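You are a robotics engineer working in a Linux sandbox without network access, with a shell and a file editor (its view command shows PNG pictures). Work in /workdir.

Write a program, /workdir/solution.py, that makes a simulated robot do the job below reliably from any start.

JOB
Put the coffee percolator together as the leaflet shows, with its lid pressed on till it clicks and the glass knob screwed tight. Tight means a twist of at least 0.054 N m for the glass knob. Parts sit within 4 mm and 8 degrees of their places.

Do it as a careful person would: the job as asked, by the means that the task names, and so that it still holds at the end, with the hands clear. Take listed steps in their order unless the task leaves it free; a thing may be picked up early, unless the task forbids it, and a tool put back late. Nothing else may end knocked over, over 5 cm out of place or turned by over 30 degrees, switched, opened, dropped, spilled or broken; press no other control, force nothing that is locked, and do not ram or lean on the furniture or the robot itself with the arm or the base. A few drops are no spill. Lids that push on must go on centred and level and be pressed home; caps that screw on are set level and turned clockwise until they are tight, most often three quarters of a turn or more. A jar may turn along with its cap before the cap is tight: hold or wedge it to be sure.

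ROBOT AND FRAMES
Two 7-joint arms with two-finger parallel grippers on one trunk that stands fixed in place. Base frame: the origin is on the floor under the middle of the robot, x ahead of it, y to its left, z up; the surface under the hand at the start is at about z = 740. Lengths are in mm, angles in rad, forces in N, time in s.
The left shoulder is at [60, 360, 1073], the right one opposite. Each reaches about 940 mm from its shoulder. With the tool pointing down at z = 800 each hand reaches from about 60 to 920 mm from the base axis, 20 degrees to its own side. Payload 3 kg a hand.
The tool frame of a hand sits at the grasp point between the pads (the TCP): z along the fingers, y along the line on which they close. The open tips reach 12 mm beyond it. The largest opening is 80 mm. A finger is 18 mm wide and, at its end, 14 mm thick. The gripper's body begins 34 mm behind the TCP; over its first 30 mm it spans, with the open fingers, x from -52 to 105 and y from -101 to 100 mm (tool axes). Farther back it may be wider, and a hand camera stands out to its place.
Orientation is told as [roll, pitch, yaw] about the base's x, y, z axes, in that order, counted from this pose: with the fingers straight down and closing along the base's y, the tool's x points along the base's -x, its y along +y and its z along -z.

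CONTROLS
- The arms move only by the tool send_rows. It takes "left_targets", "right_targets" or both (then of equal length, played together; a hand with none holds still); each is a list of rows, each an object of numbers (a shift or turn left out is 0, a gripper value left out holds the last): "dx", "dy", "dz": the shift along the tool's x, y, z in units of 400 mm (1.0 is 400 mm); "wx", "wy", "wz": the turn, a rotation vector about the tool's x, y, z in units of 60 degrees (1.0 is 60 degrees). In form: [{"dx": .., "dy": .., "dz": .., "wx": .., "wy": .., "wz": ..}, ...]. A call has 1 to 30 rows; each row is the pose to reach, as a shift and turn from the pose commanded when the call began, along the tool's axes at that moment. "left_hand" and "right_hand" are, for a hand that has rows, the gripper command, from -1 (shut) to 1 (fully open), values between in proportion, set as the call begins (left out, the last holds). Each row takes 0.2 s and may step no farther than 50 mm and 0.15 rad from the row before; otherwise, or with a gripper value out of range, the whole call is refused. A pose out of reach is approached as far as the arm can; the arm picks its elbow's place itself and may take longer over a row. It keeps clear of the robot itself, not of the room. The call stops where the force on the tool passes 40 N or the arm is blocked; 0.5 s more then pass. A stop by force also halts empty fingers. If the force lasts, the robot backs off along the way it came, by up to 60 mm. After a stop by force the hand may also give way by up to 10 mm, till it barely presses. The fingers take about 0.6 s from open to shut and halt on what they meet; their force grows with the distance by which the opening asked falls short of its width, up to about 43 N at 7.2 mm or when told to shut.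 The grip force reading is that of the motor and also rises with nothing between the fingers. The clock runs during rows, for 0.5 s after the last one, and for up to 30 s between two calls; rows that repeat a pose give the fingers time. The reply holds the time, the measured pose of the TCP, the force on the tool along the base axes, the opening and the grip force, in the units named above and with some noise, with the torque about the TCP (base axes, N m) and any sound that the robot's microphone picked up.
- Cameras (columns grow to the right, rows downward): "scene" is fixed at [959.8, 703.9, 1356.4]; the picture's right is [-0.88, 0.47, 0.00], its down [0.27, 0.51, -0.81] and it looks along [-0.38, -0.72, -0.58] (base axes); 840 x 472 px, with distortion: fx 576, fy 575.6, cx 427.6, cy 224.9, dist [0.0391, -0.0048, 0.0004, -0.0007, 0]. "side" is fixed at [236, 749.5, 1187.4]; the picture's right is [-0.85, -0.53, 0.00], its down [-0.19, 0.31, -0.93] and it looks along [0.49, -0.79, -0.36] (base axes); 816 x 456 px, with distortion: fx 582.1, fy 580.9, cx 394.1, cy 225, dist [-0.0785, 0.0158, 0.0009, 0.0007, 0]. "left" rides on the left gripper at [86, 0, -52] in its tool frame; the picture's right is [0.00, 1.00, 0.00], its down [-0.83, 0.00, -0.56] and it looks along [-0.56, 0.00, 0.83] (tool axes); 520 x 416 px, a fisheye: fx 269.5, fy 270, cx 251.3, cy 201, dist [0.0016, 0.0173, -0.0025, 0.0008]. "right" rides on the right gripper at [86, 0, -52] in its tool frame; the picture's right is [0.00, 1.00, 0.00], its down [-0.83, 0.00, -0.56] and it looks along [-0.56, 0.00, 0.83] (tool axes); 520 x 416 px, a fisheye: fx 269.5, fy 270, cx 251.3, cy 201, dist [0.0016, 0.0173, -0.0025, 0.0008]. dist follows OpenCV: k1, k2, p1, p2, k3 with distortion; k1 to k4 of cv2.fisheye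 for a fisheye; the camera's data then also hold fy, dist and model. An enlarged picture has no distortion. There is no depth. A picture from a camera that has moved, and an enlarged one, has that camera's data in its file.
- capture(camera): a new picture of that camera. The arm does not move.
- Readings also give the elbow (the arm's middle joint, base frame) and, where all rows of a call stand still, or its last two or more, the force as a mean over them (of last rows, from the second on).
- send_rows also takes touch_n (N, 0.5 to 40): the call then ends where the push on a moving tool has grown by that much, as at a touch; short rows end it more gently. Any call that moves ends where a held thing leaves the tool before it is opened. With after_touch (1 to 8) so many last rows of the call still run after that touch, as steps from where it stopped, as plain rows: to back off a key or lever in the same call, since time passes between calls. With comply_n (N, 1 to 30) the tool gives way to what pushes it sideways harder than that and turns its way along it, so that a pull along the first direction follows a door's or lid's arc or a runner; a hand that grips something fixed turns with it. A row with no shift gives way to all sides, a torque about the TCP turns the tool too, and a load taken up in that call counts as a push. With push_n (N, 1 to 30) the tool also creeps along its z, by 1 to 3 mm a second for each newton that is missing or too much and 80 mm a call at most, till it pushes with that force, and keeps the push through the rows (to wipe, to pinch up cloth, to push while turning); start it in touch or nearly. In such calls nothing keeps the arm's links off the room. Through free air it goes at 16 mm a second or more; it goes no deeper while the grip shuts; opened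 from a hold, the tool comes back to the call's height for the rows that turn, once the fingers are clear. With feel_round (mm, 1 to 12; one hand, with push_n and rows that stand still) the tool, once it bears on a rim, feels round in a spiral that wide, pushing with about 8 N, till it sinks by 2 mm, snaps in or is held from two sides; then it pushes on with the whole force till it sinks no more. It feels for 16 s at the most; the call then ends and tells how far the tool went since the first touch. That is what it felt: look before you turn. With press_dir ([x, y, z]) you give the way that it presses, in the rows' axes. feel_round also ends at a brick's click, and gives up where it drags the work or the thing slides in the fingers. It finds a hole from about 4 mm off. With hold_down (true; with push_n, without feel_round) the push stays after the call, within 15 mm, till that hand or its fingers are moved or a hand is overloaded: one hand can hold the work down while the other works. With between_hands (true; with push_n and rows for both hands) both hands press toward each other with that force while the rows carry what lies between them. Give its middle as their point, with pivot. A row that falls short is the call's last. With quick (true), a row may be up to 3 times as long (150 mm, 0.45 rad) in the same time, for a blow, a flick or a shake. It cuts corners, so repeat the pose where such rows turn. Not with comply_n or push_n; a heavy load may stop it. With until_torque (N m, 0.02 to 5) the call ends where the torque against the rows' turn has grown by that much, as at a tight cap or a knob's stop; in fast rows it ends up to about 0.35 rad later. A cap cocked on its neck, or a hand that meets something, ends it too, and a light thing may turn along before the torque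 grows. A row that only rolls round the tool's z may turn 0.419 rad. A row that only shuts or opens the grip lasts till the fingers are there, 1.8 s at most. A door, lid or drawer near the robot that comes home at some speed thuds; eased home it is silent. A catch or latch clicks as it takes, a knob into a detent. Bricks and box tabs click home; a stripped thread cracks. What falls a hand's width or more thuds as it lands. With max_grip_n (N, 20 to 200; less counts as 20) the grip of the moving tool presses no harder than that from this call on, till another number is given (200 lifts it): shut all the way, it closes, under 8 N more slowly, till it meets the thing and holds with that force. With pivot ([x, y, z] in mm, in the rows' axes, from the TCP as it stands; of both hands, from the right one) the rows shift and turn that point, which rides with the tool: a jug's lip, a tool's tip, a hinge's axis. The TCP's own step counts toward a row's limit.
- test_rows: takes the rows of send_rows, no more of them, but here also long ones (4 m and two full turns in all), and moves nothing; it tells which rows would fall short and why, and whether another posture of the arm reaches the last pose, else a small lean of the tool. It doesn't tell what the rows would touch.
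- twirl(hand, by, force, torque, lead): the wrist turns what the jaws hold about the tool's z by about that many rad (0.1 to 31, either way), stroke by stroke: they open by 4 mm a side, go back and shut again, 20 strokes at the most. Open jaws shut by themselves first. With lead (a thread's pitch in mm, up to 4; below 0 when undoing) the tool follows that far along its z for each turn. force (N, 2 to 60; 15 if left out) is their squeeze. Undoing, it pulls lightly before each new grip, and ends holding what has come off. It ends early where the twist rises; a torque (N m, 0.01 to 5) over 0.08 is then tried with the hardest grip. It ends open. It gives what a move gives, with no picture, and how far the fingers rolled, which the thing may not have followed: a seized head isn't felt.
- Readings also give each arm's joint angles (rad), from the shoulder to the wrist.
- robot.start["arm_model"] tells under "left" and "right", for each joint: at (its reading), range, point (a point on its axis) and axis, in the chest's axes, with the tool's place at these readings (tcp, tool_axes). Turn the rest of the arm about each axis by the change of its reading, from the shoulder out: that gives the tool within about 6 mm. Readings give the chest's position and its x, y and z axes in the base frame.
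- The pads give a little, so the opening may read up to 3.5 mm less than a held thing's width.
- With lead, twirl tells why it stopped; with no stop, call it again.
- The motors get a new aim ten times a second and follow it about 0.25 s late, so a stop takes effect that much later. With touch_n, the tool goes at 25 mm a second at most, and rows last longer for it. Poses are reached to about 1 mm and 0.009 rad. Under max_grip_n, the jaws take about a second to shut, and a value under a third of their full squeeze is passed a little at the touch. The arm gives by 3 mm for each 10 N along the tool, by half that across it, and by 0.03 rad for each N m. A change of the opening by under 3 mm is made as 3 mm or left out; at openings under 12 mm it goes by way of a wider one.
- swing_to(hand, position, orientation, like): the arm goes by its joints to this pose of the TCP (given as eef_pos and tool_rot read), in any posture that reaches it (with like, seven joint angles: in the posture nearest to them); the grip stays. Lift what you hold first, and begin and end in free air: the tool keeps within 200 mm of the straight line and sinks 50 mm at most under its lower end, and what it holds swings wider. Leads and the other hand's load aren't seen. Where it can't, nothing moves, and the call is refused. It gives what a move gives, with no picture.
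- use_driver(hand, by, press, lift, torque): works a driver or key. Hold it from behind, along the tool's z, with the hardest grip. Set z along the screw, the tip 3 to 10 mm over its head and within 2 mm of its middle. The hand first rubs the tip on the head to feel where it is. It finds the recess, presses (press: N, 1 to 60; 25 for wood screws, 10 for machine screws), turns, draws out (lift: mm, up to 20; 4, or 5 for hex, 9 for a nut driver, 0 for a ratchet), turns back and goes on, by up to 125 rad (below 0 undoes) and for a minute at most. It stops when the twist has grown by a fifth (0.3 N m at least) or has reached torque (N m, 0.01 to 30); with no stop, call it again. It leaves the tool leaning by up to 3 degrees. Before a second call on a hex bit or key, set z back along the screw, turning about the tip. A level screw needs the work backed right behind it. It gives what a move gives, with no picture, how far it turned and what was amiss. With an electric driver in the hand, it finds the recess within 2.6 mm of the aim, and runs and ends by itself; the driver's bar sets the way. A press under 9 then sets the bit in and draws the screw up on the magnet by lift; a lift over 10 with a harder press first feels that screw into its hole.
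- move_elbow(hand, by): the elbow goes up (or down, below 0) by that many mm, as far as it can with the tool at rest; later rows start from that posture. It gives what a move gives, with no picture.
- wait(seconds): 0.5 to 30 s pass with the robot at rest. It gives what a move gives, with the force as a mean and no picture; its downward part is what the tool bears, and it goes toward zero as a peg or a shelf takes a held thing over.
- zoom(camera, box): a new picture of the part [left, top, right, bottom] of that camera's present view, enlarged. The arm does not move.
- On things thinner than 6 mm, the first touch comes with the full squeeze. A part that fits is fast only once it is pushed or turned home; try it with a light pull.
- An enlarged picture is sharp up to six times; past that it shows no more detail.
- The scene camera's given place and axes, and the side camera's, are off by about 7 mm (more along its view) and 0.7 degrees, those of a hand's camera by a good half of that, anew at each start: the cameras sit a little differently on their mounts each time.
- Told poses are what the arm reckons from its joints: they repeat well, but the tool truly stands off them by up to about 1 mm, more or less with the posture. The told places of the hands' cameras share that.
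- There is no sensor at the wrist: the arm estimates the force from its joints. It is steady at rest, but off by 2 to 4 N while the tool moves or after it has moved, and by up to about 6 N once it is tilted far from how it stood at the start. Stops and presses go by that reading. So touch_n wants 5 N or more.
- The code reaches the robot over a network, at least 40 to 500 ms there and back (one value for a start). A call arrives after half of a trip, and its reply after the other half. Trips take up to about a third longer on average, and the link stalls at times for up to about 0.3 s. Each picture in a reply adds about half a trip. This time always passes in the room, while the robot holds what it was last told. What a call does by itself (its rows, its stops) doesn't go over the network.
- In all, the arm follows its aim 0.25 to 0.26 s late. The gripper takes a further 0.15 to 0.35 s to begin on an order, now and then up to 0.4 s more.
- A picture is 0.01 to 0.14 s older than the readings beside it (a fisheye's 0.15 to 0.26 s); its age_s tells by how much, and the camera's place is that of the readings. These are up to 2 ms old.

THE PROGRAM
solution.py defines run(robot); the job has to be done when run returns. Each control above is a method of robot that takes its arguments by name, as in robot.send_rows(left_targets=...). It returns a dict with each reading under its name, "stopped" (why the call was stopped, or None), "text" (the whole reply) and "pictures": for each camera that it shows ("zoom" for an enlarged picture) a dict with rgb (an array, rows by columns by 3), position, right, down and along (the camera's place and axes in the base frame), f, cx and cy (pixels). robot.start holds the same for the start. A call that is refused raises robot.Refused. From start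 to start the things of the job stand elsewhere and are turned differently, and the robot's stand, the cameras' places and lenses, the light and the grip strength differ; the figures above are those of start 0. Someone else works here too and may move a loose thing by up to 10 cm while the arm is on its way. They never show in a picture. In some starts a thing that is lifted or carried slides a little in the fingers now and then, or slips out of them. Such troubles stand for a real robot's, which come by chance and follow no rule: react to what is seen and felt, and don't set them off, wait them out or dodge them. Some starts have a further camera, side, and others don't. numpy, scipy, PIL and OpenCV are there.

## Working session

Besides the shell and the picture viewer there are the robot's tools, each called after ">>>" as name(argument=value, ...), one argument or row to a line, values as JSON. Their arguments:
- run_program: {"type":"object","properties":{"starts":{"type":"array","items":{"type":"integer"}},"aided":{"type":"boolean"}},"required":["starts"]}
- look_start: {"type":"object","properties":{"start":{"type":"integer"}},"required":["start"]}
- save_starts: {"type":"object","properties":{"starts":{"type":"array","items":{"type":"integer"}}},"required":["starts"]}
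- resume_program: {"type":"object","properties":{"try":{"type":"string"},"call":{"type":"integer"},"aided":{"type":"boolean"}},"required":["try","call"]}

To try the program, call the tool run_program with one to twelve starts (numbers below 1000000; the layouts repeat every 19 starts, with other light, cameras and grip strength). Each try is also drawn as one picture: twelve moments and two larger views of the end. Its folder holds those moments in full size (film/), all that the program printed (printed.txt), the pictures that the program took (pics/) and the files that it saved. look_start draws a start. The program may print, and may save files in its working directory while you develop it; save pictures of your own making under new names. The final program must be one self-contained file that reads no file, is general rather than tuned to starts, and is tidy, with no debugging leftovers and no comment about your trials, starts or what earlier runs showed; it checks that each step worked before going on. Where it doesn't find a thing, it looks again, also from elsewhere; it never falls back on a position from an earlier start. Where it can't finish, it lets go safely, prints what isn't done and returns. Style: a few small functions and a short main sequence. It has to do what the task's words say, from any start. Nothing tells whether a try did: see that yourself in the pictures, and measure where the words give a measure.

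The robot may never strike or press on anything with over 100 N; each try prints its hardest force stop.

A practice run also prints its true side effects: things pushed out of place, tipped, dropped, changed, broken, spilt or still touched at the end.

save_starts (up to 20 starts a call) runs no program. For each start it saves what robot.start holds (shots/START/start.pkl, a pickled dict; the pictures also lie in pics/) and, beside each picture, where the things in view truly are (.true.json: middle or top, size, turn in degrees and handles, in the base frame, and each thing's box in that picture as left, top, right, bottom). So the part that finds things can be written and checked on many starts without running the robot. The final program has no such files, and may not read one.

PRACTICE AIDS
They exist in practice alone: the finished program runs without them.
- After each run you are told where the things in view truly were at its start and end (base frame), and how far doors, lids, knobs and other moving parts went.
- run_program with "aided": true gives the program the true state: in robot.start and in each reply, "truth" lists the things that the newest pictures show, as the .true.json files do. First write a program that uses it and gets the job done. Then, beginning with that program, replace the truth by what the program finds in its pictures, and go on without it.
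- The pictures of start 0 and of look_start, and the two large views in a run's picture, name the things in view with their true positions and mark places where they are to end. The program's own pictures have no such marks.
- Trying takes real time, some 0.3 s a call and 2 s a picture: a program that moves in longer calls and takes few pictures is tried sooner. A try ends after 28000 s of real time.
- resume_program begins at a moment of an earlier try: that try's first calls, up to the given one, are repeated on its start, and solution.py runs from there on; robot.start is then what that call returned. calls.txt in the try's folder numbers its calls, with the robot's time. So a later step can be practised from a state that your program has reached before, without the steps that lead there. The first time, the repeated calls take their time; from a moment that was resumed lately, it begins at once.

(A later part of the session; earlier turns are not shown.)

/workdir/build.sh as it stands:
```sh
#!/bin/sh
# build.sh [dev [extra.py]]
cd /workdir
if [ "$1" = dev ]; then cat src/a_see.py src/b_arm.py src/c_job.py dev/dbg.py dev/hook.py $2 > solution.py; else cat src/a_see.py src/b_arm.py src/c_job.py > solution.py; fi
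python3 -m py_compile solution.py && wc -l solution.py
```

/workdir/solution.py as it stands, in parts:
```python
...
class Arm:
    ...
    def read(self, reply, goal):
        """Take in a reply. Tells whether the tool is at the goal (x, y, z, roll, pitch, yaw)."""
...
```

```bash
cd /workdir && ./build.sh && wc -l solution.py && md5sum solution.py && python -c "import ast;ast.parse(open('solution.py').read())" && cat solution.py | sed -n 1,420p
```

```text
835 solution.py
835 solution.py
74738907b8d526331b27c036a79c3022  solution.py
"""Puts the coffee percolator together: stem, basket, plate, lid and glass knob, guided by the hand cameras."""
from collections import namedtuple
from contextlib import suppress

import cv2
import numpy as np
from scipy.optimize import least_squares
from scipy.spatial.transform import Rotation

UP = np.array([0.0, 0.0, 1.0])
LEVEL = np.array([1.0, 1.0, 0.0])
TABLE = 740.0
REST_POSTURE = [0, -0.5, 0, 2.6, 0, 1.1, 0]
CAMERA_AT = np.array([86.0, 0.0, -52.0])
CAMERA_AXES = np.array([[0, 1, 0], [-0.826, 0, -0.5635], [-0.5635, 0, 0.826]]).T

# All parts are round. A ring is (radius, height, +1 or -1 if it is brighter outside or inside, else 0) and a flank
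# is (radius, from height, to height). The fingers hold a part at the height grip, where it is width thick.
# Put in, its foot comes to rest at seat above the table.
# A part that can topple then lies as in fallen: (height of its foot, slope of its axis, place to grip it).
Part = namedtuple("Part", "name height rings flanks grip width seat fallen", defaults=[(), 0, 0, 0, None])
Pose = namedtuple("Pose", "foot axis", defaults=[UP])
POT = Part("pot", 135, [(48.37, 135, 0), (50.43, 135, 0)])
STEM = Part("pump stem", 133, [(42, 1.5, 0), (7.8, 61, 0), (3, 133, -1), (1.8, 133, 1)], [(4, 68, 110)],
            grip=108, width=8, seat=4, fallen=(40.5, -0.28, 80))
BASKET = Part("basket", 46, [(42.9, 46, 0), (41.05, 46, 0), (7.5, 46, 0), (4.55, 46, 1)], grip=42, width=13.4, seat=66)
PLATE = Part("spreader plate", 15, [(43.93, 3, 0), (4.55, 15, 1)], grip=16.5, width=14.1, seat=112)
LID = Part("lid", 32, [(51.9, 10, 0), (17.03, 32, 0), (12.38, 32, 1)], grip=34, width=30.9, seat=128)
KNOB = Part("glass knob", 34, [(9.7, 0, 0), (13.8, 8, 0), (14.3, 24, 0), (11.5, 30.5, 0)], [(9.7, 0, 7), (14, 8, 24)],
            grip=25, width=28.5, seat=155, fallen=(14.2, 0, 17))
STEM_TIP = Part("tip of the stem", 133, STEM.rings[2:])
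CLOSED_POT = Part("pot", 159, [(radius, height + 127, sign) for radius, height, sign in LID.rings])


class Retry(Exception):
    """A step went wrong in a way that another try may mend."""


def require(condition, trouble):
    if not condition:
        raise Retry(trouble)


# ---------------------------------------------------------------- geometry

def unit(v):
    return v / (np.linalg.norm(v, axis=-1, keepdims=True) + 1e-12)


def apart(a, b):
    """The distance between two points as seen from above."""
    return np.linalg.norm((a - b) * LEVEL, axis=-1)


def heading(angle):
    return np.stack([np.cos(angle), np.sin(angle), 0 * angle], -1)


def bearing(v):
    return np.arctan2(v[1], v[0])


def wrap(angle, near=0.0):
    return near + (angle - near + np.pi) % (2 * np.pi) - np.pi


def tool_axes(angles):
    """The tool's axes as columns, from roll, pitch and yaw."""
    return Rotation.from_euler("xyz", angles).as_matrix() * [-1, 1, -1]


def circle(axis, count):
    """Unit vectors all round an axis, or round each of many."""
    first = unit(np.cross([0.0123, 1.0, 0.0], axis))[..., None, :]
    second = np.cross(np.asarray(axis)[..., None, :], first)
    turn = np.linspace(0, 2 * np.pi, count, endpoint=False)[:, None]
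    return first * np.cos(turn) + second * np.sin(turn)


def grid(middle, span, step):
    """Level points within span of the middle, in x and in y."""
    ticks = np.arange(-(span // step), span // step + 1) * step
    return middle + np.stack(np.meshgrid(ticks, ticks, [0]), -1).reshape(-1, 3)


def middle_of(part, pose):
    return pose.foot + part.height / 2 * pose.axis


def standing(pose):
    return pose.axis[2] > 0.8


def grip_point(part, pose):
    return pose.foot + (part.grip if standing(pose) else part.fallen[2]) * pose.axis


def postures(part):
    """How a part can rest with its middle over the origin: upright, leaning on a rim, or fallen, in a list each."""
    ways = heading(np.arange(0, 2 * np.pi, 0.14))
    kinds = [[Pose(0 * UP)]]
    if part is STEM:
        kinds.append([Pose(4 * UP - 9 * way, unit(UP + 0.13 * way)) for way in ways[::3]])
    if part.fallen:
        height, slope, _ = part.fallen
        kinds.append([Pose(height * UP - part.height / 2 * way, unit(way + slope * UP)) for way in ways])
    return kinds


# ---------------------------------------------------------------- seeing

class View:
    """A picture with the corrected place of its camera."""

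    def __init__(self, picture, mount):
        self.picture = picture
        told = np.column_stack([picture[k] for k in ("right", "down", "along")])
        self.origin = picture["position"] + told @ mount[:3]
        self.axes = told @ Rotation.from_rotvec(mount[3:] / 100).as_matrix()
        self.centre = np.array([picture["cx"], picture["cy"]])
        self.focal = np.array([picture["f"], picture.get("fy", picture["f"])])

    def pixels(self, points):
        q = (points - self.origin) @ self.axes
        if self.picture.get("model") != "fisheye":
            return q[..., :2] / np.maximum(q[..., 2:], 1) * self.focal + self.centre
        off = np.hypot(q[..., :1], q[..., 1:2]) + 1e-9
        angle = np.arctan2(off, q[..., 2:])
        angle = angle * np.polyval([*self.picture["dist"][3::-1], 1], angle ** 2)
        return q[..., :2] / off * angle * self.focal + self.centre

    def rays(self, pixels):
        return np.c_[(pixels - self.centre) / self.focal, np.ones(len(pixels))] @ self.axes.T

    def scale(self, point):
        """Pixels to a millimetre."""
        return self.focal[0] / np.linalg.norm(point - self.origin)

    def smooth(self, blur):
        return cv2.GaussianBlur(self.picture["rgb"].astype(np.float32), (0, 0), blur)

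    def tint(self, blur):
        """Above 0 where it is bluish, below 0 where reddish. Glass shows in it, shadows hardly do."""
        image = self.smooth(blur) + 8
        return np.log(image[..., 2] / image[..., 0])

    def grain(self, blur, part):
        """Edge directions as complex numbers of doubled angle, about 1 long on any clear edge."""
        image = 180 * self.tint(blur) if part is KNOB else self.smooth(blur)
        slope = np.atleast_3d(cv2.Sobel(image, -1, 1, 0) + 1j * cv2.Sobel(image, -1, 0, 1))
        grain = (slope ** 2).sum(2) * (blur / 8) ** 2
        return grain / (np.abs(grain) + 60)


def sample(image, pixels, outside=0):
    u, v = np.moveaxis(np.clip(pixels + 1.5, 0, np.array(image.shape[::-1]) + 1).astype(int), -1, 0)
    return np.pad(image, 1, constant_values=outside)[v, u]


def agreement(view, grain, part, feet, axes):
    """For many poses at once: how well the picture's edges follow the part's outline (1 at best)."""
    feet, spine = feet[:, None], axes[..., None, :]
    aside = unit(np.cross(spine, feet - view.origin))
    curves = [feet + height * spine + radius * circle(axes, 12 + int(radius / 2)) for radius, height, _ in part.rings]
    curves += [feet + np.linspace(low, high, 6)[:, None] * spine + side * radius * aside
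               for radius, low, high in part.flanks for side in (-1, 1)]
    scores, weights = [], []
    for pixels in map(view.pixels, curves):
        along = np.gradient(pixels @ [1, -1j], axis=1) + 1e-9
        scores.append(-(sample(grain, pixels) * (along / np.abs(along)) ** 2).real.mean(1))
        weights.append(np.abs(along).sum(1) ** 0.5)
    return np.average(scores, 0, weights)


def judge(views, part, near, blur):
    """A function that gives the mean agreement of poses in these views, blurred by that many mm."""
    grains = [view.grain(max(1.1, blur * view.scale(near)), part) for view in views]
    return lambda feet, axes: np.mean([agreement(*both, part, feet, axes) for both in zip(views, grains)], 0)


def glassiness(view, middles, share):
    """For many places at once: how much greyer a knob-sized spot is than that percentage of the ground round it."""
    colour = np.abs(view.tint(2.5 * view.scale(middles.mean(0))))
    around = circle(unit(middles - view.origin), 12)
    inner, outer = (sample(colour, view.pixels(middles[:, None] + r * around), np.nan) for r in (8, 23))
    return np.nan_to_num(np.percentile(outer, 100 - share, 1) - np.percentile(inner, share, 1), nan=-1)


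def likeness(view, part, places, fallen):
    """How much each of many places on the table looks like the part, from afar."""
    if part is KNOB:
        return glassiness(view, places + 15 * UP, 80)
    score = judge([view], part, places.mean(0), 1.6)
    poses = postures(part)[-1][::2] if fallen else postures(part)[0]
    return np.max([score(places + pose.foot, pose.axis) for pose in poses], 0)


def polish(views, part, pose, shift, lean):
    """Search about a pose, coarse to fine, within shift (mm, by axis) and lean (rad). Gives agreement and pose."""
    random = np.random.default_rng(0)
    spread = np.r_[shift, lean, lean]
    best = np.zeros((1, 5))

    def poses(x):
        axes = unit(pose.axis + x[:, 3:] @ circle(pose.axis, 4)[:2])
        return pose.foot + x[:, :3] + part.grip * (pose.axis - axes), axes

    for share, blur in ((1, 1.6), (0.25, 0.9), (0.08, 0.5), (0.03, 0.5 if part is KNOB else 0.3)):
        tries = best[random.integers(len(best), size=4000)] + random.uniform(-1, 1, (4000, 5)) * spread * share
        tries = np.clip(np.r_[best, tries], -spread, spread)
        scores = judge(views, part, pose.foot + part.height * pose.axis, blur)(*poses(tries))
        scores -= 0.2 * np.linalg.norm(tries[:, 3:], axis=1)
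        best = tries[np.argsort(-scores)[:12]]
    return scores.max(), Pose(*(x[0] for x in poses(best)))


def edge_pixels(view, ring, pose, width):
    """Where the picture shows the ring's edge, at up to 90 places round it."""
    radius, height, sign = ring
    across = np.arange(-2 * width - 0.3, 2 * width + 0.3, 0.05)
    points = pose.foot + height * pose.axis + circle(pose.axis, 90)[:, None] * (radius + across)[:, None]
    profile = cv2.remap(view.smooth(1.0), view.pixels(points).astype(np.float32), None, cv2.INTER_CUBIC)
    step = profile[:, 8:] - profile[:, :-8]
    strength = sign * step.mean(2) if sign else np.abs(step).mean(2)
    crest = (strength > 4) & (strength >= np.roll(strength, 1, 1)) & (strength >= np.roll(strength, -1, 1))
    crest[:, [0, -1]] = False
    weight = crest * strength * np.exp(-(across[4:-4] / width) ** 2 / 2)
    return view.pixels(points[np.arange(90), weight.argmax(1) + 4][crest.any(1)])


def misses(view, ring, pixels, pose):
    """How far these pixels lie outside the ring, in its plane."""
    rays, middle = view.rays(pixels), pose.foot + ring[1] * pose.axis
    hits = view.origin + rays * ((middle - view.origin) @ pose.axis / (rays @ pose.axis))[:, None]
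    return np.linalg.norm(hits - middle, axis=1) - ring[0]


def sharpen(views, part, near, shift, lean):
    """Lay the rings of a standing steel part exactly on the edges in the pictures."""
    free = np.r_[shift, lean * 50, lean * 50] + 1e-3

    def pose(x):
        return Pose(near.foot + x[:3], unit(near.axis + x[3:] / 50 @ circle(near.axis, 4)[:2]))

    x = np.zeros(5)
    for width in (0.8, 0.5, 0.5):
        edges = [(view, ring, edge_pixels(view, ring, pose(x), width)) for view in views for ring in part.rings]
        x = least_squares(lambda x: np.concatenate([misses(*edge, pose(x)) for edge in edges] + [x / free]), x,
                          loss="cauchy", f_scale=0.25).x
    return pose(x)


def fit(views, part, guesses, shift, lean):
    """The part's pose near one of the guesses, or None if the pictures don't show it there."""
    searches = [polish(views, part, guess, shift, free) for guess in guesses for free in {lean, min(lean, 0.02)}]
    score, pose = max(searches, key=lambda found: found[0])
    if part is KNOB:
        glassy = np.mean([glassiness(view, middle_of(part, pose)[None], 50) for view in views])
        return pose if score > 0.17 and glassy > 0.06 else None
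    if score < 0.42:
        return None
    return sharpen(views, part, pose, shift, lean) if standing(pose) else pose


def recognise(views, part, place):
    """The pose of a part that stands or lies within some 20 mm of a place, or a little higher, or None."""
    score, places, guesses = judge(views, part, place, 1.2), grid(place + 4 * UP, 21, 1.5), []
    for poses in postures(part):
        scores = np.array([score(places + pose.foot, pose.axis) for pose in poses])
        which, where = np.unravel_index(scores.argmax(), scores.shape)
        guesses.append(Pose(places[where] + poses[which].foot, poses[which].axis))
    pose = fit(views, part, guesses, (4, 4, 7), 0.15 if part.seat else 0.005)
    return None if pose and part.seat and pose.foot[2] < place[2] - 3 else pose


def handle_bearing(view, foot):
    """Which way the pot's black handle points: its top bar is the darkest line out from the pot."""
    ways = np.arange(0, 2 * np.pi, 0.01)
    points = foot + 115 * UP + heading(ways)[:, None] * np.arange(70, 90, 2)[:, None]
    light = sample(view.smooth(2).max(2), view.pixels(points), 255).mean(1)
    darkness = np.maximum(0, 0.7 * light.min() + 0.3 * np.median(light) - light) > 0
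    return bearing((darkness & (np.abs(wrap(ways - ways[light.argmin()])) < 0.3)) @ heading(ways))


# ---------------------------------------------------------------- moving

class Arm:
    """One arm with its hand camera. A held part is load, and held is its pose in the tool's frame."""

    def __init__(self, robot, side):
        self.robot, self.side, self.mount = robot, side, np.zeros(6)
        self.shoulder = np.add(robot.start["chest position"], robot.start["arm_model"][side]["point"][0])
        self.outward = np.sign(self.shoulder[1])
        self.load, self.held, self.heard = None, None, ""
        self.arrived = self.read(robot.start, np.zeros(6))

    def read(self, reply, goal):
        """Take in a reply. Tells whether the tool is at the goal (x, y, z, roll, pitch, yaw)."""
        self.pos = np.array(reply[self.side + "_eef_pos"])
        self.angles = wrap(np.array(reply[self.side + "_tool_rot"]), goal[3:])
        self.axes = tool_axes(self.angles)
        self.width = reply[self.side + "_grip_width"]
        self.wound_up = np.abs(reply[self.side + "_joint angles"])[[0, 2]].max() > 1.2
        self.heard += str(reply.get("heard") or "")
        placed = np.linalg.norm(self.pos - goal[:3]) < 3 and not reply.get("stopped")
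        turned = Rotation.from_matrix(self.axes.T @ tool_axes(goal[3:])).magnitude() < 0.025
        self.aim = np.r_[goal[:3] if placed else self.pos, goal[3:] if turned else self.angles]
        return placed and turned

    def send(self, path, opening=None, **options):
        """One call along a path of poses. Tells whether it was stopped."""
        frame = tool_axes(self.aim[3:])
        shifts = [(pose[:3] - self.aim[:3]) @ frame / 400 for pose in path]
        turns = [Rotation.from_matrix(frame.T @ tool_axes(pose[3:])).as_rotvec(degrees=True) / 60 for pose in path]
        rows = np.c_[shifts, turns].tolist()
        options[self.side + "_targets"] = [dict(zip(("dx", "dy", "dz", "wx", "wy", "wz"), row)) for row in rows]
        if opening is not None:
            options[self.side + "_hand"] = opening / 40 - 1
        reply = self.robot.send_rows(**options)
        self.arrived = self.read(reply, path[-1])
        if self.load and self.width < 3:
            name, self.load = self.load.name, None
            raise Retry(f"the {name} slipped out of the fingers")
        return bool(reply["stopped"])

    def move(self, pos=None, angles=None, step=35, **options):
        """Go straight to a pose in rows of step mm. Tells whether it was stopped on the way."""
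        goal = np.r_[self.aim[:3] if pos is None else pos, self.aim[3:] if angles is None else angles]
        for _ in range(4):
            way = goal - self.aim
            count = int(np.ceil(max(np.linalg.norm(way[:3]) / step, np.abs(way[3:]).sum() / 0.13, 1)))
            path = [*np.linspace(self.aim, goal, count + 1)[1:], goal]
            if len(path) <= 22:
                return self.send(path, **options)
            if self.send(path[:20], **options):
                return True
        self.arrived = False
        return False

    def go(self, pos=None, angles=None, **options):
        """A move that has to arrive."""
        for _ in range(3):
            require(not self.move(pos, angles, **options), f"the {self.side} hand met something on its way")
            if self.arrived:
                return
        raise Retry(f"the {self.side} hand didn't get to its place")

    def stand(self, rows=6, **options):
        return self.send([self.aim] * rows, **options)

    def lower(self, height, force=8):
        """Go down gently to a height. Tells whether it touched something before."""
        return self.move(np.r_[self.aim[:2], height], step=7, touch_n=force)

    def safe_height(self, angles=(0, 0, 0)):
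        """From here up, the hand and its load pass over everything on the table."""
        below = -self.held.foot @ tool_axes(angles)[2] if self.load else 0
        return TABLE + 180 + max(35, below) + 70 * abs(np.sin(angles[1]))

    def rise(self):
        height = self.safe_height(self.aim[3:])
        if self.pos[2] < height - 35:
            self.go(self.aim[:3] + 25 * UP, step=8)
        if self.pos[2] < height - 8:
            self.go(self.reachable(np.r_[self.aim[:2], height], self.aim[3:]), step=25)

    def travel(self, pos, angles=(0, 0, 0), **options):
        """Up, across and gently down to a pose. The hand tilts far only where the arm has reach to spare."""
        self.rise()
        height = max(pos[2], self.safe_height(angles))
        if abs(angles[1] - self.aim[4]) > 0.8:
            self.go(self.reachable(np.r_[self.aim[:2], max(height, self.pos[2])], spare=120), angles)
        self.go(self.reachable(np.r_[pos[:2], height], angles), angles, **options)
        if pos[2] < height - 1:
            self.go(pos, step=10, touch_n=10)

    def park(self):
        """Go aside. A shoulder that has wound up toward its limits is unwound there."""
        home = np.array([420, 430 * self.outward, 1070])
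        if np.linalg.norm(self.pos - home) > 10:
            self.travel(home)
        if self.wound_up:
            with suppress(self.robot.Refused):
                reply = self.robot.swing_to(hand=self.side, position=home.tolist(), orientation=[0, 0, 0],
                                            like=REST_POSTURE)
                self.read(reply, np.r_[home, 0, 0, 0])

    def steer(self, offset, target):
        """Bring a point that rides with the tool over the target, by the measured pose."""
        for gain in (0.8, 0.6, 0.6, 0.5, 0.5):
            miss = (target - self.pos - self.axes @ offset) * LEVEL
            if np.linalg.norm(miss) < 0.5:
                break
            self.move(self.aim[:3] + gain * miss)

    def overreach(self, pos, angles=(0, 0, 0)):
        """By how much the wrist would be too far from the shoulder."""
        axes = tool_axes(angles)
        wrist = (pos - 207 * axes[:, 2] - self.shoulder) @ axes
        return np.hypot(np.hypot(*wrist[:2]) - 88, wrist[2]) - 708

    def reachable(self, pos, angles=(0, 0, 0), spare=0):
        """The place, moved toward the shoulder or away from it till the arm gets there."""
        out = unit((pos - self.shoulder) * LEVEL)
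        pos = pos + max(0, 290 - apart(pos, self.shoulder)) * out
        while self.overreach(pos, angles) > -spare and apart(pos, self.shoulder) > 300:
            pos = pos - 2 * out
        return pos

    def easy_yaw(self, pos):
        """The middle of the range through which the hand can turn over a place."""
        return bearing(pos - self.shoulder) - self.outward * np.pi / 4

    def downward(self):
        """Straight down, in the tool's axes."""
        return (-self.axes[2]).tolist()

    def carried(self):
        """The load's pose in the base frame."""
        return Pose(self.pos + self.axes @ self.held.foot, self.axes @ self.held.axis)
```

```bash
cd /workdir && sed -n 420,840p solution.py
```

```text
        return Pose(self.pos + self.axes @ self.held.foot, self.axes @ self.held.axis)

    def hold(self, part, pose):
        """Note how a part that was gripped in this pose lies in the hand. The jaws centre it."""
        point = grip_point(part, pose)
        axis = UP if standing(pose) else unit(pose.axis * LEVEL) + part.fallen[1] * UP
        axis = unit(axis @ self.axes * [1, 0, 1])
        foot = (point - self.pos) @ self.axes * [1, 0, 1] - np.linalg.norm(point - pose.foot) * axis
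        self.load, self.held = part, Pose(foot, axis)

    def study_load(self):
        """See whether a steel part has slid in the fingers."""
        pose = self.carried()
        view = self.zoom(middle_of(self.load, pose), 80)
        guesses = [Pose(pose.foot - slide * UP, pose.axis) for slide in (0, 9, 18, 27)]
        seen = fit([view], self.load, guesses, (6, 3, 5), 0.15)
        if seen:
            self.held = Pose((seen.foot - self.pos) @ self.axes, seen.axis @ self.axes)

    def upright(self):
        """The tool's angles that stand the load upright. For one that was lying, the hand comes from its own side."""
        x, y, z = self.held.axis
        pitch = np.arctan2(x, -z)
        return np.array([0, min(pitch, 1.36), self.outward * np.pi / 2 if pitch > 0.8 else 0])

    def set_on(self, place, clearance):
        """Lower the load upright from that far above a place. Tells how far above it its foot came to rest."""
        angles = self.upright()
        offset = tool_axes(angles) @ self.held.foot
        self.travel(place + clearance * UP - offset, angles)
        for gap in (12, -8):
            self.steer(self.held.foot, place)
            if self.lower(place[2] - offset[2] + gap):
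                break
        return self.carried().foot[2] - place[2]

    def release(self):
        self.load = None
        self.stand(opening=min(80, self.width + 16))

    def zoom(self, point, size):
        """An enlarged view of what lies within size mm of a point."""
        lens = self.robot.start["pictures"][self.side]
        q = (point - self.pos - self.axes @ CAMERA_AT) @ self.axes @ CAMERA_AXES
        middle = unit(q[:2]) * np.arccos(unit(q)[2]) * lens["f"] + [lens["cx"], lens["cy"]]
        half = np.clip(lens["f"] * np.arctan(size / np.linalg.norm(q)), 44, 200)
        middle = np.clip(middle, half, np.array(lens["rgb"].shape[1::-1]) - 1 - half)
        box = np.r_[middle - half, middle + half].astype(int).tolist()
        self.stand(1)
        return View(self.robot.zoom(camera=self.side, box=box)["pictures"]["zoom"], self.mount)

    def look(self, point, size, distance=230, yaw=0.0, aside=(0, -0.25)):
        """Bring the camera about that far from a point, with the point aside of the picture's middle, and zoom."""
        axes = tool_axes((0, 0, yaw))
        sight = axes @ CAMERA_AXES @ unit(np.r_[(-0.6 * self.outward, -0.15) if self.load else aside, 1.0])
        height = self.safe_height() - CAMERA_AT[2] - point[2]
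        pos = point - max(distance, height / -sight[2]) * sight - axes @ CAMERA_AT
        self.travel(self.reachable(pos, spare=10), (0, 0, yaw))
        return self.zoom(point, size)

    def overview(self, spot):
        self.travel(np.array([spot[0], spot[1] * self.outward, 1080]))
        self.stand(1)
        return View(self.robot.capture(camera=self.side)["pictures"][self.side], self.mount)


# ---------------------------------------------------------------- the job

LOOKOUTS = [(520, 260), (600, 40), (420, 420), (400, 100), (700, 330)]
CALIBRATION_VIEWS = [(220, 0, (0, -0.2)), (220, 1.3, (0.2, -0.2)), (360, 0.6, (-0.3, -0.3)),
                     (360, -0.6, (0.3, -0.3)), (220, -1.3, (-0.2, -0.2))]
LONG_STROKES, SHORT_STROKE = (1.5, 1.5, 1.5, 1.0), 0.3
SCREWING_PUSH = 12
RIGHTING_PITCH = -0.31
KNOB_TOP, FINGERTIP = 185, 12.6


class Job:
    """Both arms and what they know of the table."""

    def __init__(self, robot):
        self.robot, self.arms = robot, [Arm(robot, side) for side in ("left", "right")]
        self.pot, self.views = POT, []
        self.first, self.last = {}, {}
        self.lifted, self.vain_grips = [], []
        self.misses, self.long_strokes = 0, iter(LONG_STROKES)

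    def use(self, arm):
        """Only one arm is over the table at a time."""
        for other in self.arms:
            if other is not arm:
                other.park()
        return arm

    def nearest(self, place):
        """The nearest arm with an empty hand."""
        return min((arm for arm in self.arms if not arm.load), key=lambda arm: apart(arm.shoulder, place))

    def holder(self):
        return next((arm for arm in self.arms if arm.load), None)

    def failures_at(self, place):
        return sum(apart(place, other) < 15 for other in self.vain_grips)

    def free_place(self, arm):
        """The nearest place that a steel part was taken from."""
        places = [self.first[part.name] for part in self.lifted if part is not KNOB]
        return arm.reachable(min(places, key=lambda place: apart(place, arm.shoulder)), spare=20)

    def survey(self, part, spot):
        """The places on the table that look most like the part, with each hand over a spot on its side."""
        views = [self.use(arm).overview(spot) for arm in self.arms]
        for fallen in (False, True) if part is STEM else (False,):
            grids = [grid(view.origin * LEVEL + [180, 0, TABLE], 280, 5 if fallen else 3) for view in views]
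            scores = np.concatenate([likeness(view, part, area + 3 * UP, fallen) for view, area in zip(views, grids)])
            places = np.concatenate(grids)
            scores[np.min([apart(places, arm.shoulder) for arm in self.arms], 0) > 880] = -np.inf
            if part.seat:
                scores[apart(places, self.last["pot"]) < 58] = -np.inf
            for _ in range(3):
                best = places[scores.argmax()]
                scores[apart(places, best) < 30] = -np.inf
                yield best

    def candidates(self, part):
        """Places where the part may be: where it was last, on the table, on or in the pot, seen from elsewhere."""
        if part.name in self.last:
            yield self.last[part.name]
        yield from self.survey(part, LOOKOUTS[0])
        if part in self.lifted and part is not KNOB:
            yield from grid(self.last["pot"] + POT.height * UP, 34, 34)
            yield self.last["pot"] + part.seat * UP
        for spot in LOOKOUTS[1:]:
            yield from self.survey(part, spot)

    def inspect(self, part, place, arm):
        """The part's pose from a close look at a place, or None. One far from the middle gets a second look."""
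        radii, heights, _ = np.transpose(part.rings)
        size, yaws = 40 + max(radii.max(), np.ptp(heights) / 2), (0, 1.2) if part.fallen else (0,)
        for _ in range(2):
            self.views = [self.use(arm).look(place + heights.mean() * UP, size, yaw=yaw) for yaw in yaws]
            pose = recognise(self.views, part, place)
            if not pose or apart(middle_of(part, pose), place) < 15:
                break
            place = np.r_[middle_of(part, pose)[:2], place[2]]
        return pose

    def locate(self, part, arm=None):
        """The part's pose. A place where it couldn't be gripped twice is passed over."""
        for place in self.candidates(part):
            pose = self.inspect(part, place, arm or self.nearest(place))
            if pose:
                place = np.r_[middle_of(part, pose)[:2], place[2]]
                if not part.seat or self.failures_at(place) < 2:
                    self.last[part.name] = place
                    self.first.setdefault(part.name, place)
                    return pose
        self.vain_grips.clear()
        raise Retry(f"the {part.name} is nowhere to be seen")

    def find_pot(self, arm):
        self.locate(self.pot, arm)
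        return self.last["pot"]

    def find_handle(self, arm):
        """The pot's foot and the way its handle points."""
        foot = self.find_pot(arm)
        return foot, handle_bearing(self.views[0], foot)

    def calibrate(self, arm):
        """Find how the camera sits on its mount, so that views of the pot from all sides agree."""
        foot, rim, shots = self.find_pot(arm), POT.height * UP, []
        for distance, yaw, aside in CALIBRATION_VIEWS:
            view = arm.look(foot + rim, 75, distance, yaw, aside)
            pose = fit([view], POT, [Pose(foot)], (15, 15, 15), 0.02)
            require(pose, "the pot is no longer where it was")
            middle = pose.foot + POT.height * pose.axis - view.origin
            shots.append((view.picture, middle @ view.axes, pose.axis @ view.axes))

        def errors(x):
            out = [x[:6] * [0.1, 0.1, 0.05, 0.4, 0.4, 0.4]]
            for picture, middle, axis in shots:
                view = View(picture, x[:6])
                out.append((view.origin + view.axes @ middle - rim - np.r_[x[6:], TABLE]) / 0.3)
                out.append((view.axes @ axis)[:2] / 0.002)
            return np.concatenate(out)

        best = least_squares(errors, np.r_[arm.mount, foot[:2]], loss="soft_l1")
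        arm.mount = best.x[:6]
        require(np.abs(best.fun).mean() < 2, "the views of the pot don't agree")

    def bring_pot_to(self, arm, part):
        """If the arm can't reach over the pot with this part, the other one slides the pot toward it."""
        above = self.last["pot"] + (165 + max(part.grip, 35)) * UP
        angles = arm.upright() if arm.load else np.zeros(3)
        if arm.overreach(above, angles) <= 3:
            return False
        helper = self.nearest(above)
        foot, handle = self.find_handle(helper)
        yaw = (handle + 1.3) % np.pi - 1.3
        if self.pot is POT:
            rim = [foot + side * 49 * heading(yaw + np.pi / 2) + 131 * UP for side in (-1, 1)]
            helper.travel(min(rim, key=helper.overreach), (0, 0, yaw), opening=24)
        else:
            helper.travel(foot + (LID.seat + LID.grip) * UP, (0, 0, yaw), opening=52)
        helper.stand(opening=0)
        shift = arm.reachable(above, angles, spare=2) - above
        helper.go(helper.aim[:3] + shift, step=4)
        helper.release()
        self.last["pot"] = foot + shift
        return True

    def approach(self, arm, part, pose):
        """The tool's angles for a grip: in reach, clear of the pot, and at best such that they right the part."""
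        point = grip_point(part, pose)
        if standing(pose):
            prices = {(0, pitch, yaw): 200 * abs(pose.axis @ heading(yaw)) - 200 * pitch + 4 * abs(yaw)
                      for pitch in (0, -0.15, -0.3) for yaw in np.arange(-1.2, 1.9, 0.2)}
        else:
            turns = np.arange(0, 2 * np.pi, np.pi / 2 if part is KNOB else np.pi)
            yaws = wrap(bearing(-pose.axis) + turns, arm.easy_yaw(point))
            prices = {(0, pitch, yaw): 35 - 200 * pitch for pitch in (0, -0.2) for yaw in yaws}
            prices[0, RIGHTING_PITCH, yaws[0]] = 0

        def cost(angles):
            pot = ((self.last["pot"] + np.outer([20, POT.height], UP) - point) @ tool_axes(angles))[:, :2]
            gap = np.linalg.norm(pot - np.clip(pot, [-52, -101], [110, 101]), axis=1).min()
            strained = arm.overreach(point + 40 * UP, angles) > 0 or abs(angles[2] - arm.easy_yaw(point)) > 2.7
            return prices[angles] + max(0, 110 - gap) + 500 * strained

        return sorted(prices, key=cost)[self.failures_at(self.last[part.name])]

    def grip(self, arm, part, pose, angles):
        """Look once more from just above the part and shut the fingers on it. Gives its pose."""
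        self.vain_grips.append(self.last[part.name])
        self.use(arm).travel(grip_point(part, pose) + 40 * UP, angles, opening=part.width + 22)
        pose = fit([arm.zoom(middle_of(part, pose), 45 if part is KNOB else 85)], part, [pose], (4, 4, 0.5), 0.02)
        require(pose, f"the {part.name} is no longer where it was")
        point = grip_point(part, pose)
        higher, wider = (4, 3) if standing(pose) else (12, 8)
        arm.steer(np.zeros(3), point)
        if arm.lower(point[2]):
            require(arm.pos[2] < point[2] + higher, f"the fingers met something by the {part.name}")
            arm.go(arm.aim[:3] + UP)
        arm.stand(opening=0)
        require(-3 < arm.width - part.width < wider, f"the fingers didn't get the {part.name}")
        self.vain_grips.clear()
        self.lifted.append(part)
        return pose

    def lay_out(self, arm, part, askew=0.0):
        """Lay a fallen part, gripped askew by that angle, on a free place, pointing so that the hand can right it."""
        place = self.last[part.name] = self.free_place(arm)
        arm.travel(np.r_[place[:2], TABLE + 50], (0, arm.aim[4], arm.easy_yaw(place) + askew / 2))
        arm.lower(TABLE + 8)
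        arm.release()

    def pick(self, part):
        """Find, grip and lift the part. Gives the arm."""
        pose = self.locate(part)
        arm = self.nearest(pose.foot)
        if self.bring_pot_to(arm, part):
            pose = self.locate(part, arm)
        angles = self.approach(arm, part, pose)
        pose = self.grip(arm, part, pose, angles)
        if not standing(pose) and angles[1] != RIGHTING_PITCH:
            self.lay_out(arm, part, wrap(angles[2] - bearing(-pose.axis)))
            raise Retry(f"the {part.name} lay awkwardly and had to be moved")
        arm.hold(part, pose)
        arm.rise()
        return arm

    def put_down(self, arm):
        """Stand the load on a free place."""
        place = self.last[arm.load.name] = self.free_place(arm)
        self.use(arm).set_on(place, 70)
        arm.release()

    def take(self, part):
        """The arm that holds the part well. It takes anew what it holds askew or has failed with three times."""
        arm = self.holder() or self.pick(part)
        if self.misses % 4 == 3 or (part is not KNOB and abs(arm.upright()[1]) > 0.2):
            self.put_down(arm)
            arm = self.pick(part)
        return arm

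    def insert(self, arm, part):
        """Lower the held part on its seat. After a miss of the stem's tip, the aim spirals out round it."""
        centre = target = self.find_pot(arm)
        if self.bring_pot_to(arm, part):
            centre = target = self.find_pot(arm)
        if part in (BASKET, PLATE):
            tip = fit(self.views, STEM_TIP, [Pose(centre + STEM.seat * UP)], (7, 7, 0), 0)
            require(tip, "the stem doesn't show in the pot")
            target = tip.foot - STEM.seat * UP + 1.1 * np.sqrt(self.misses) * heading(2.4 * self.misses)
        if part is not KNOB:
            arm.travel(arm.reachable(target * LEVEL + arm.safe_height() * UP))
            arm.study_load()
        self.misses += 1
        above = arm.set_on(target + part.seat * UP, max(STEM.seat + STEM.height - part.seat, 4) + 14)
        if part in (LID, KNOB) and 3.5 < above < 16:
            arm.stand(push_n=8, feel_round=5, press_dir=arm.downward())
            above = arm.carried().foot[2] - TABLE - part.seat
        require(-2.5 < above < (8 if part is KNOB else 3.5), f"the {part.name} stopped {above:.0f} mm off its seat")
        self.misses = 0
        if part in (BASKET, PLATE):
            arm.steer(arm.held.foot, centre)

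    def press_lid(self, arm):
        for force in (12, 20, 30):
            if "snap" not in arm.heard:
                arm.stand(9, push_n=force, press_dir=arm.downward())
        require("snap" in arm.heard, "the lid didn't click")
        self.pot = CLOSED_POT

    def check(self, arm, part):
        """See that a part sits in the middle of the pot."""
        centre = self.find_pot(arm)
        self.last[part.name] = centre + part.seat * UP
        pose = fit(self.views, STEM_TIP if part is STEM else part, [Pose(centre + part.seat * UP)], (7, 7, 0), 0)
        require(pose and apart(pose.foot, centre) < 3, f"the {part.name} doesn't sit in its place")

    def put_in(self, part):
        arm = self.take(part)
        arm.heard = ""
        self.insert(arm, part)
        if part is LID:
            self.press_lid(arm)
        arm.release()
        if part not in (LID, KNOB):
            self.check(arm, part)

    def stroke(self, arm, foot, angle):
        """Turn the knob clockwise while pressing the pot on the table."""
        arm.travel(foot + (KNOB.seat + KNOB.grip - 2) * UP, (0, 0, angle / 2), opening=46)
        arm.steer(np.zeros(3), foot)
        arm.stand(opening=0)
        if arm.width > KNOB.width + 3:
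            self.lay_out(arm, KNOB)
            raise Retry("the knob lay across the lid and had to be moved")
        require(arm.width > KNOB.width - 3, "the fingers didn't get the knob")
        arm.stand(push_n=SCREWING_PUSH)
        arm.move(angles=np.r_[arm.aim[3:5], -angle / 2], push_n=SCREWING_PUSH)
        arm.release()

    def tighten(self):
        """Screw the knob down till it drags the pressed pot round, which takes well over the twist asked for."""
        arm = self.nearest(self.last["pot"])
        foot, handle = self.find_handle(arm)
        for _ in range(18):
            angle = next(self.long_strokes, SHORT_STROKE)
            self.stroke(arm, foot, angle)
            (foot, handle), before = self.find_handle(arm), (foot, handle)
            if apart(foot, before[0]) < 8 and 0.6 * SHORT_STROKE < wrap(before[1] - handle) < angle + 0.12:
                return
        raise Retry("the knob doesn't get tight")

    def knob_height(self):
        """Feel how far the top of the knob is above its place."""
        arm = self.nearest(self.last["pot"])
        home = self.find_pot(arm) + (KNOB_TOP + FINGERTIP) * UP
        arm.travel(home + 20 * UP, opening=0)
        arm.lower(home[2] - 8)
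        return arm.pos[2] - home[2]

    def screw_on_knob(self):
        """Set the knob in the lid unless it is there, and tighten it. One that jams is undone for another try."""
        if self.holder() or KNOB not in self.lifted or self.knob_height() < -3:
            self.long_strokes = iter(LONG_STROKES)
            self.put_in(KNOB)
        self.tighten()
        if self.knob_height() > 2.3:
            arm = self.nearest(self.last["pot"])
            for angle in LONG_STROKES:
                self.stroke(arm, self.find_pot(arm), -angle)
            self.long_strokes = iter(LONG_STROKES)
            raise Retry("the knob jammed before it was down")

    def recover(self):
        """After trouble, empty hands let go of whatever they touch, and wound-up arms unwind."""
        for arm in self.arms:
            if not arm.load and arm.pos[2] < arm.safe_height() - 10:
                arm.release()
            if arm.wound_up:
                arm.park()

    def persist(self, step, *args):
        """Try a step till it works. Tells whether it did."""
        for attempt in range(12):
            try:
                if attempt:
                    self.recover()
                step(*args)
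                return True
            except (Retry, self.robot.Refused) as trouble:
                print("Trying again:", trouble)
        return False

    def clear_hands(self):
        self.recover()
        if self.holder():
            self.put_down(self.holder())
        for arm in self.arms:
            arm.park()


def run(robot):
    job = Job(robot)
    steps = [(f"calibrate the {arm.side} camera", job.calibrate, arm) for arm in job.arms]
    steps += [(f"put in the {part.name}", job.put_in, part) for part in (STEM, BASKET, PLATE, LID)]
    steps += [("screw on the glass knob", job.screw_on_knob)]
    while steps and job.persist(*steps[0][1:]):
        print("Done:", steps.pop(0)[0])
    if steps:
        print("Not done:", "; ".join(step[0] for step in steps))
    job.persist(job.clear_hands)
```

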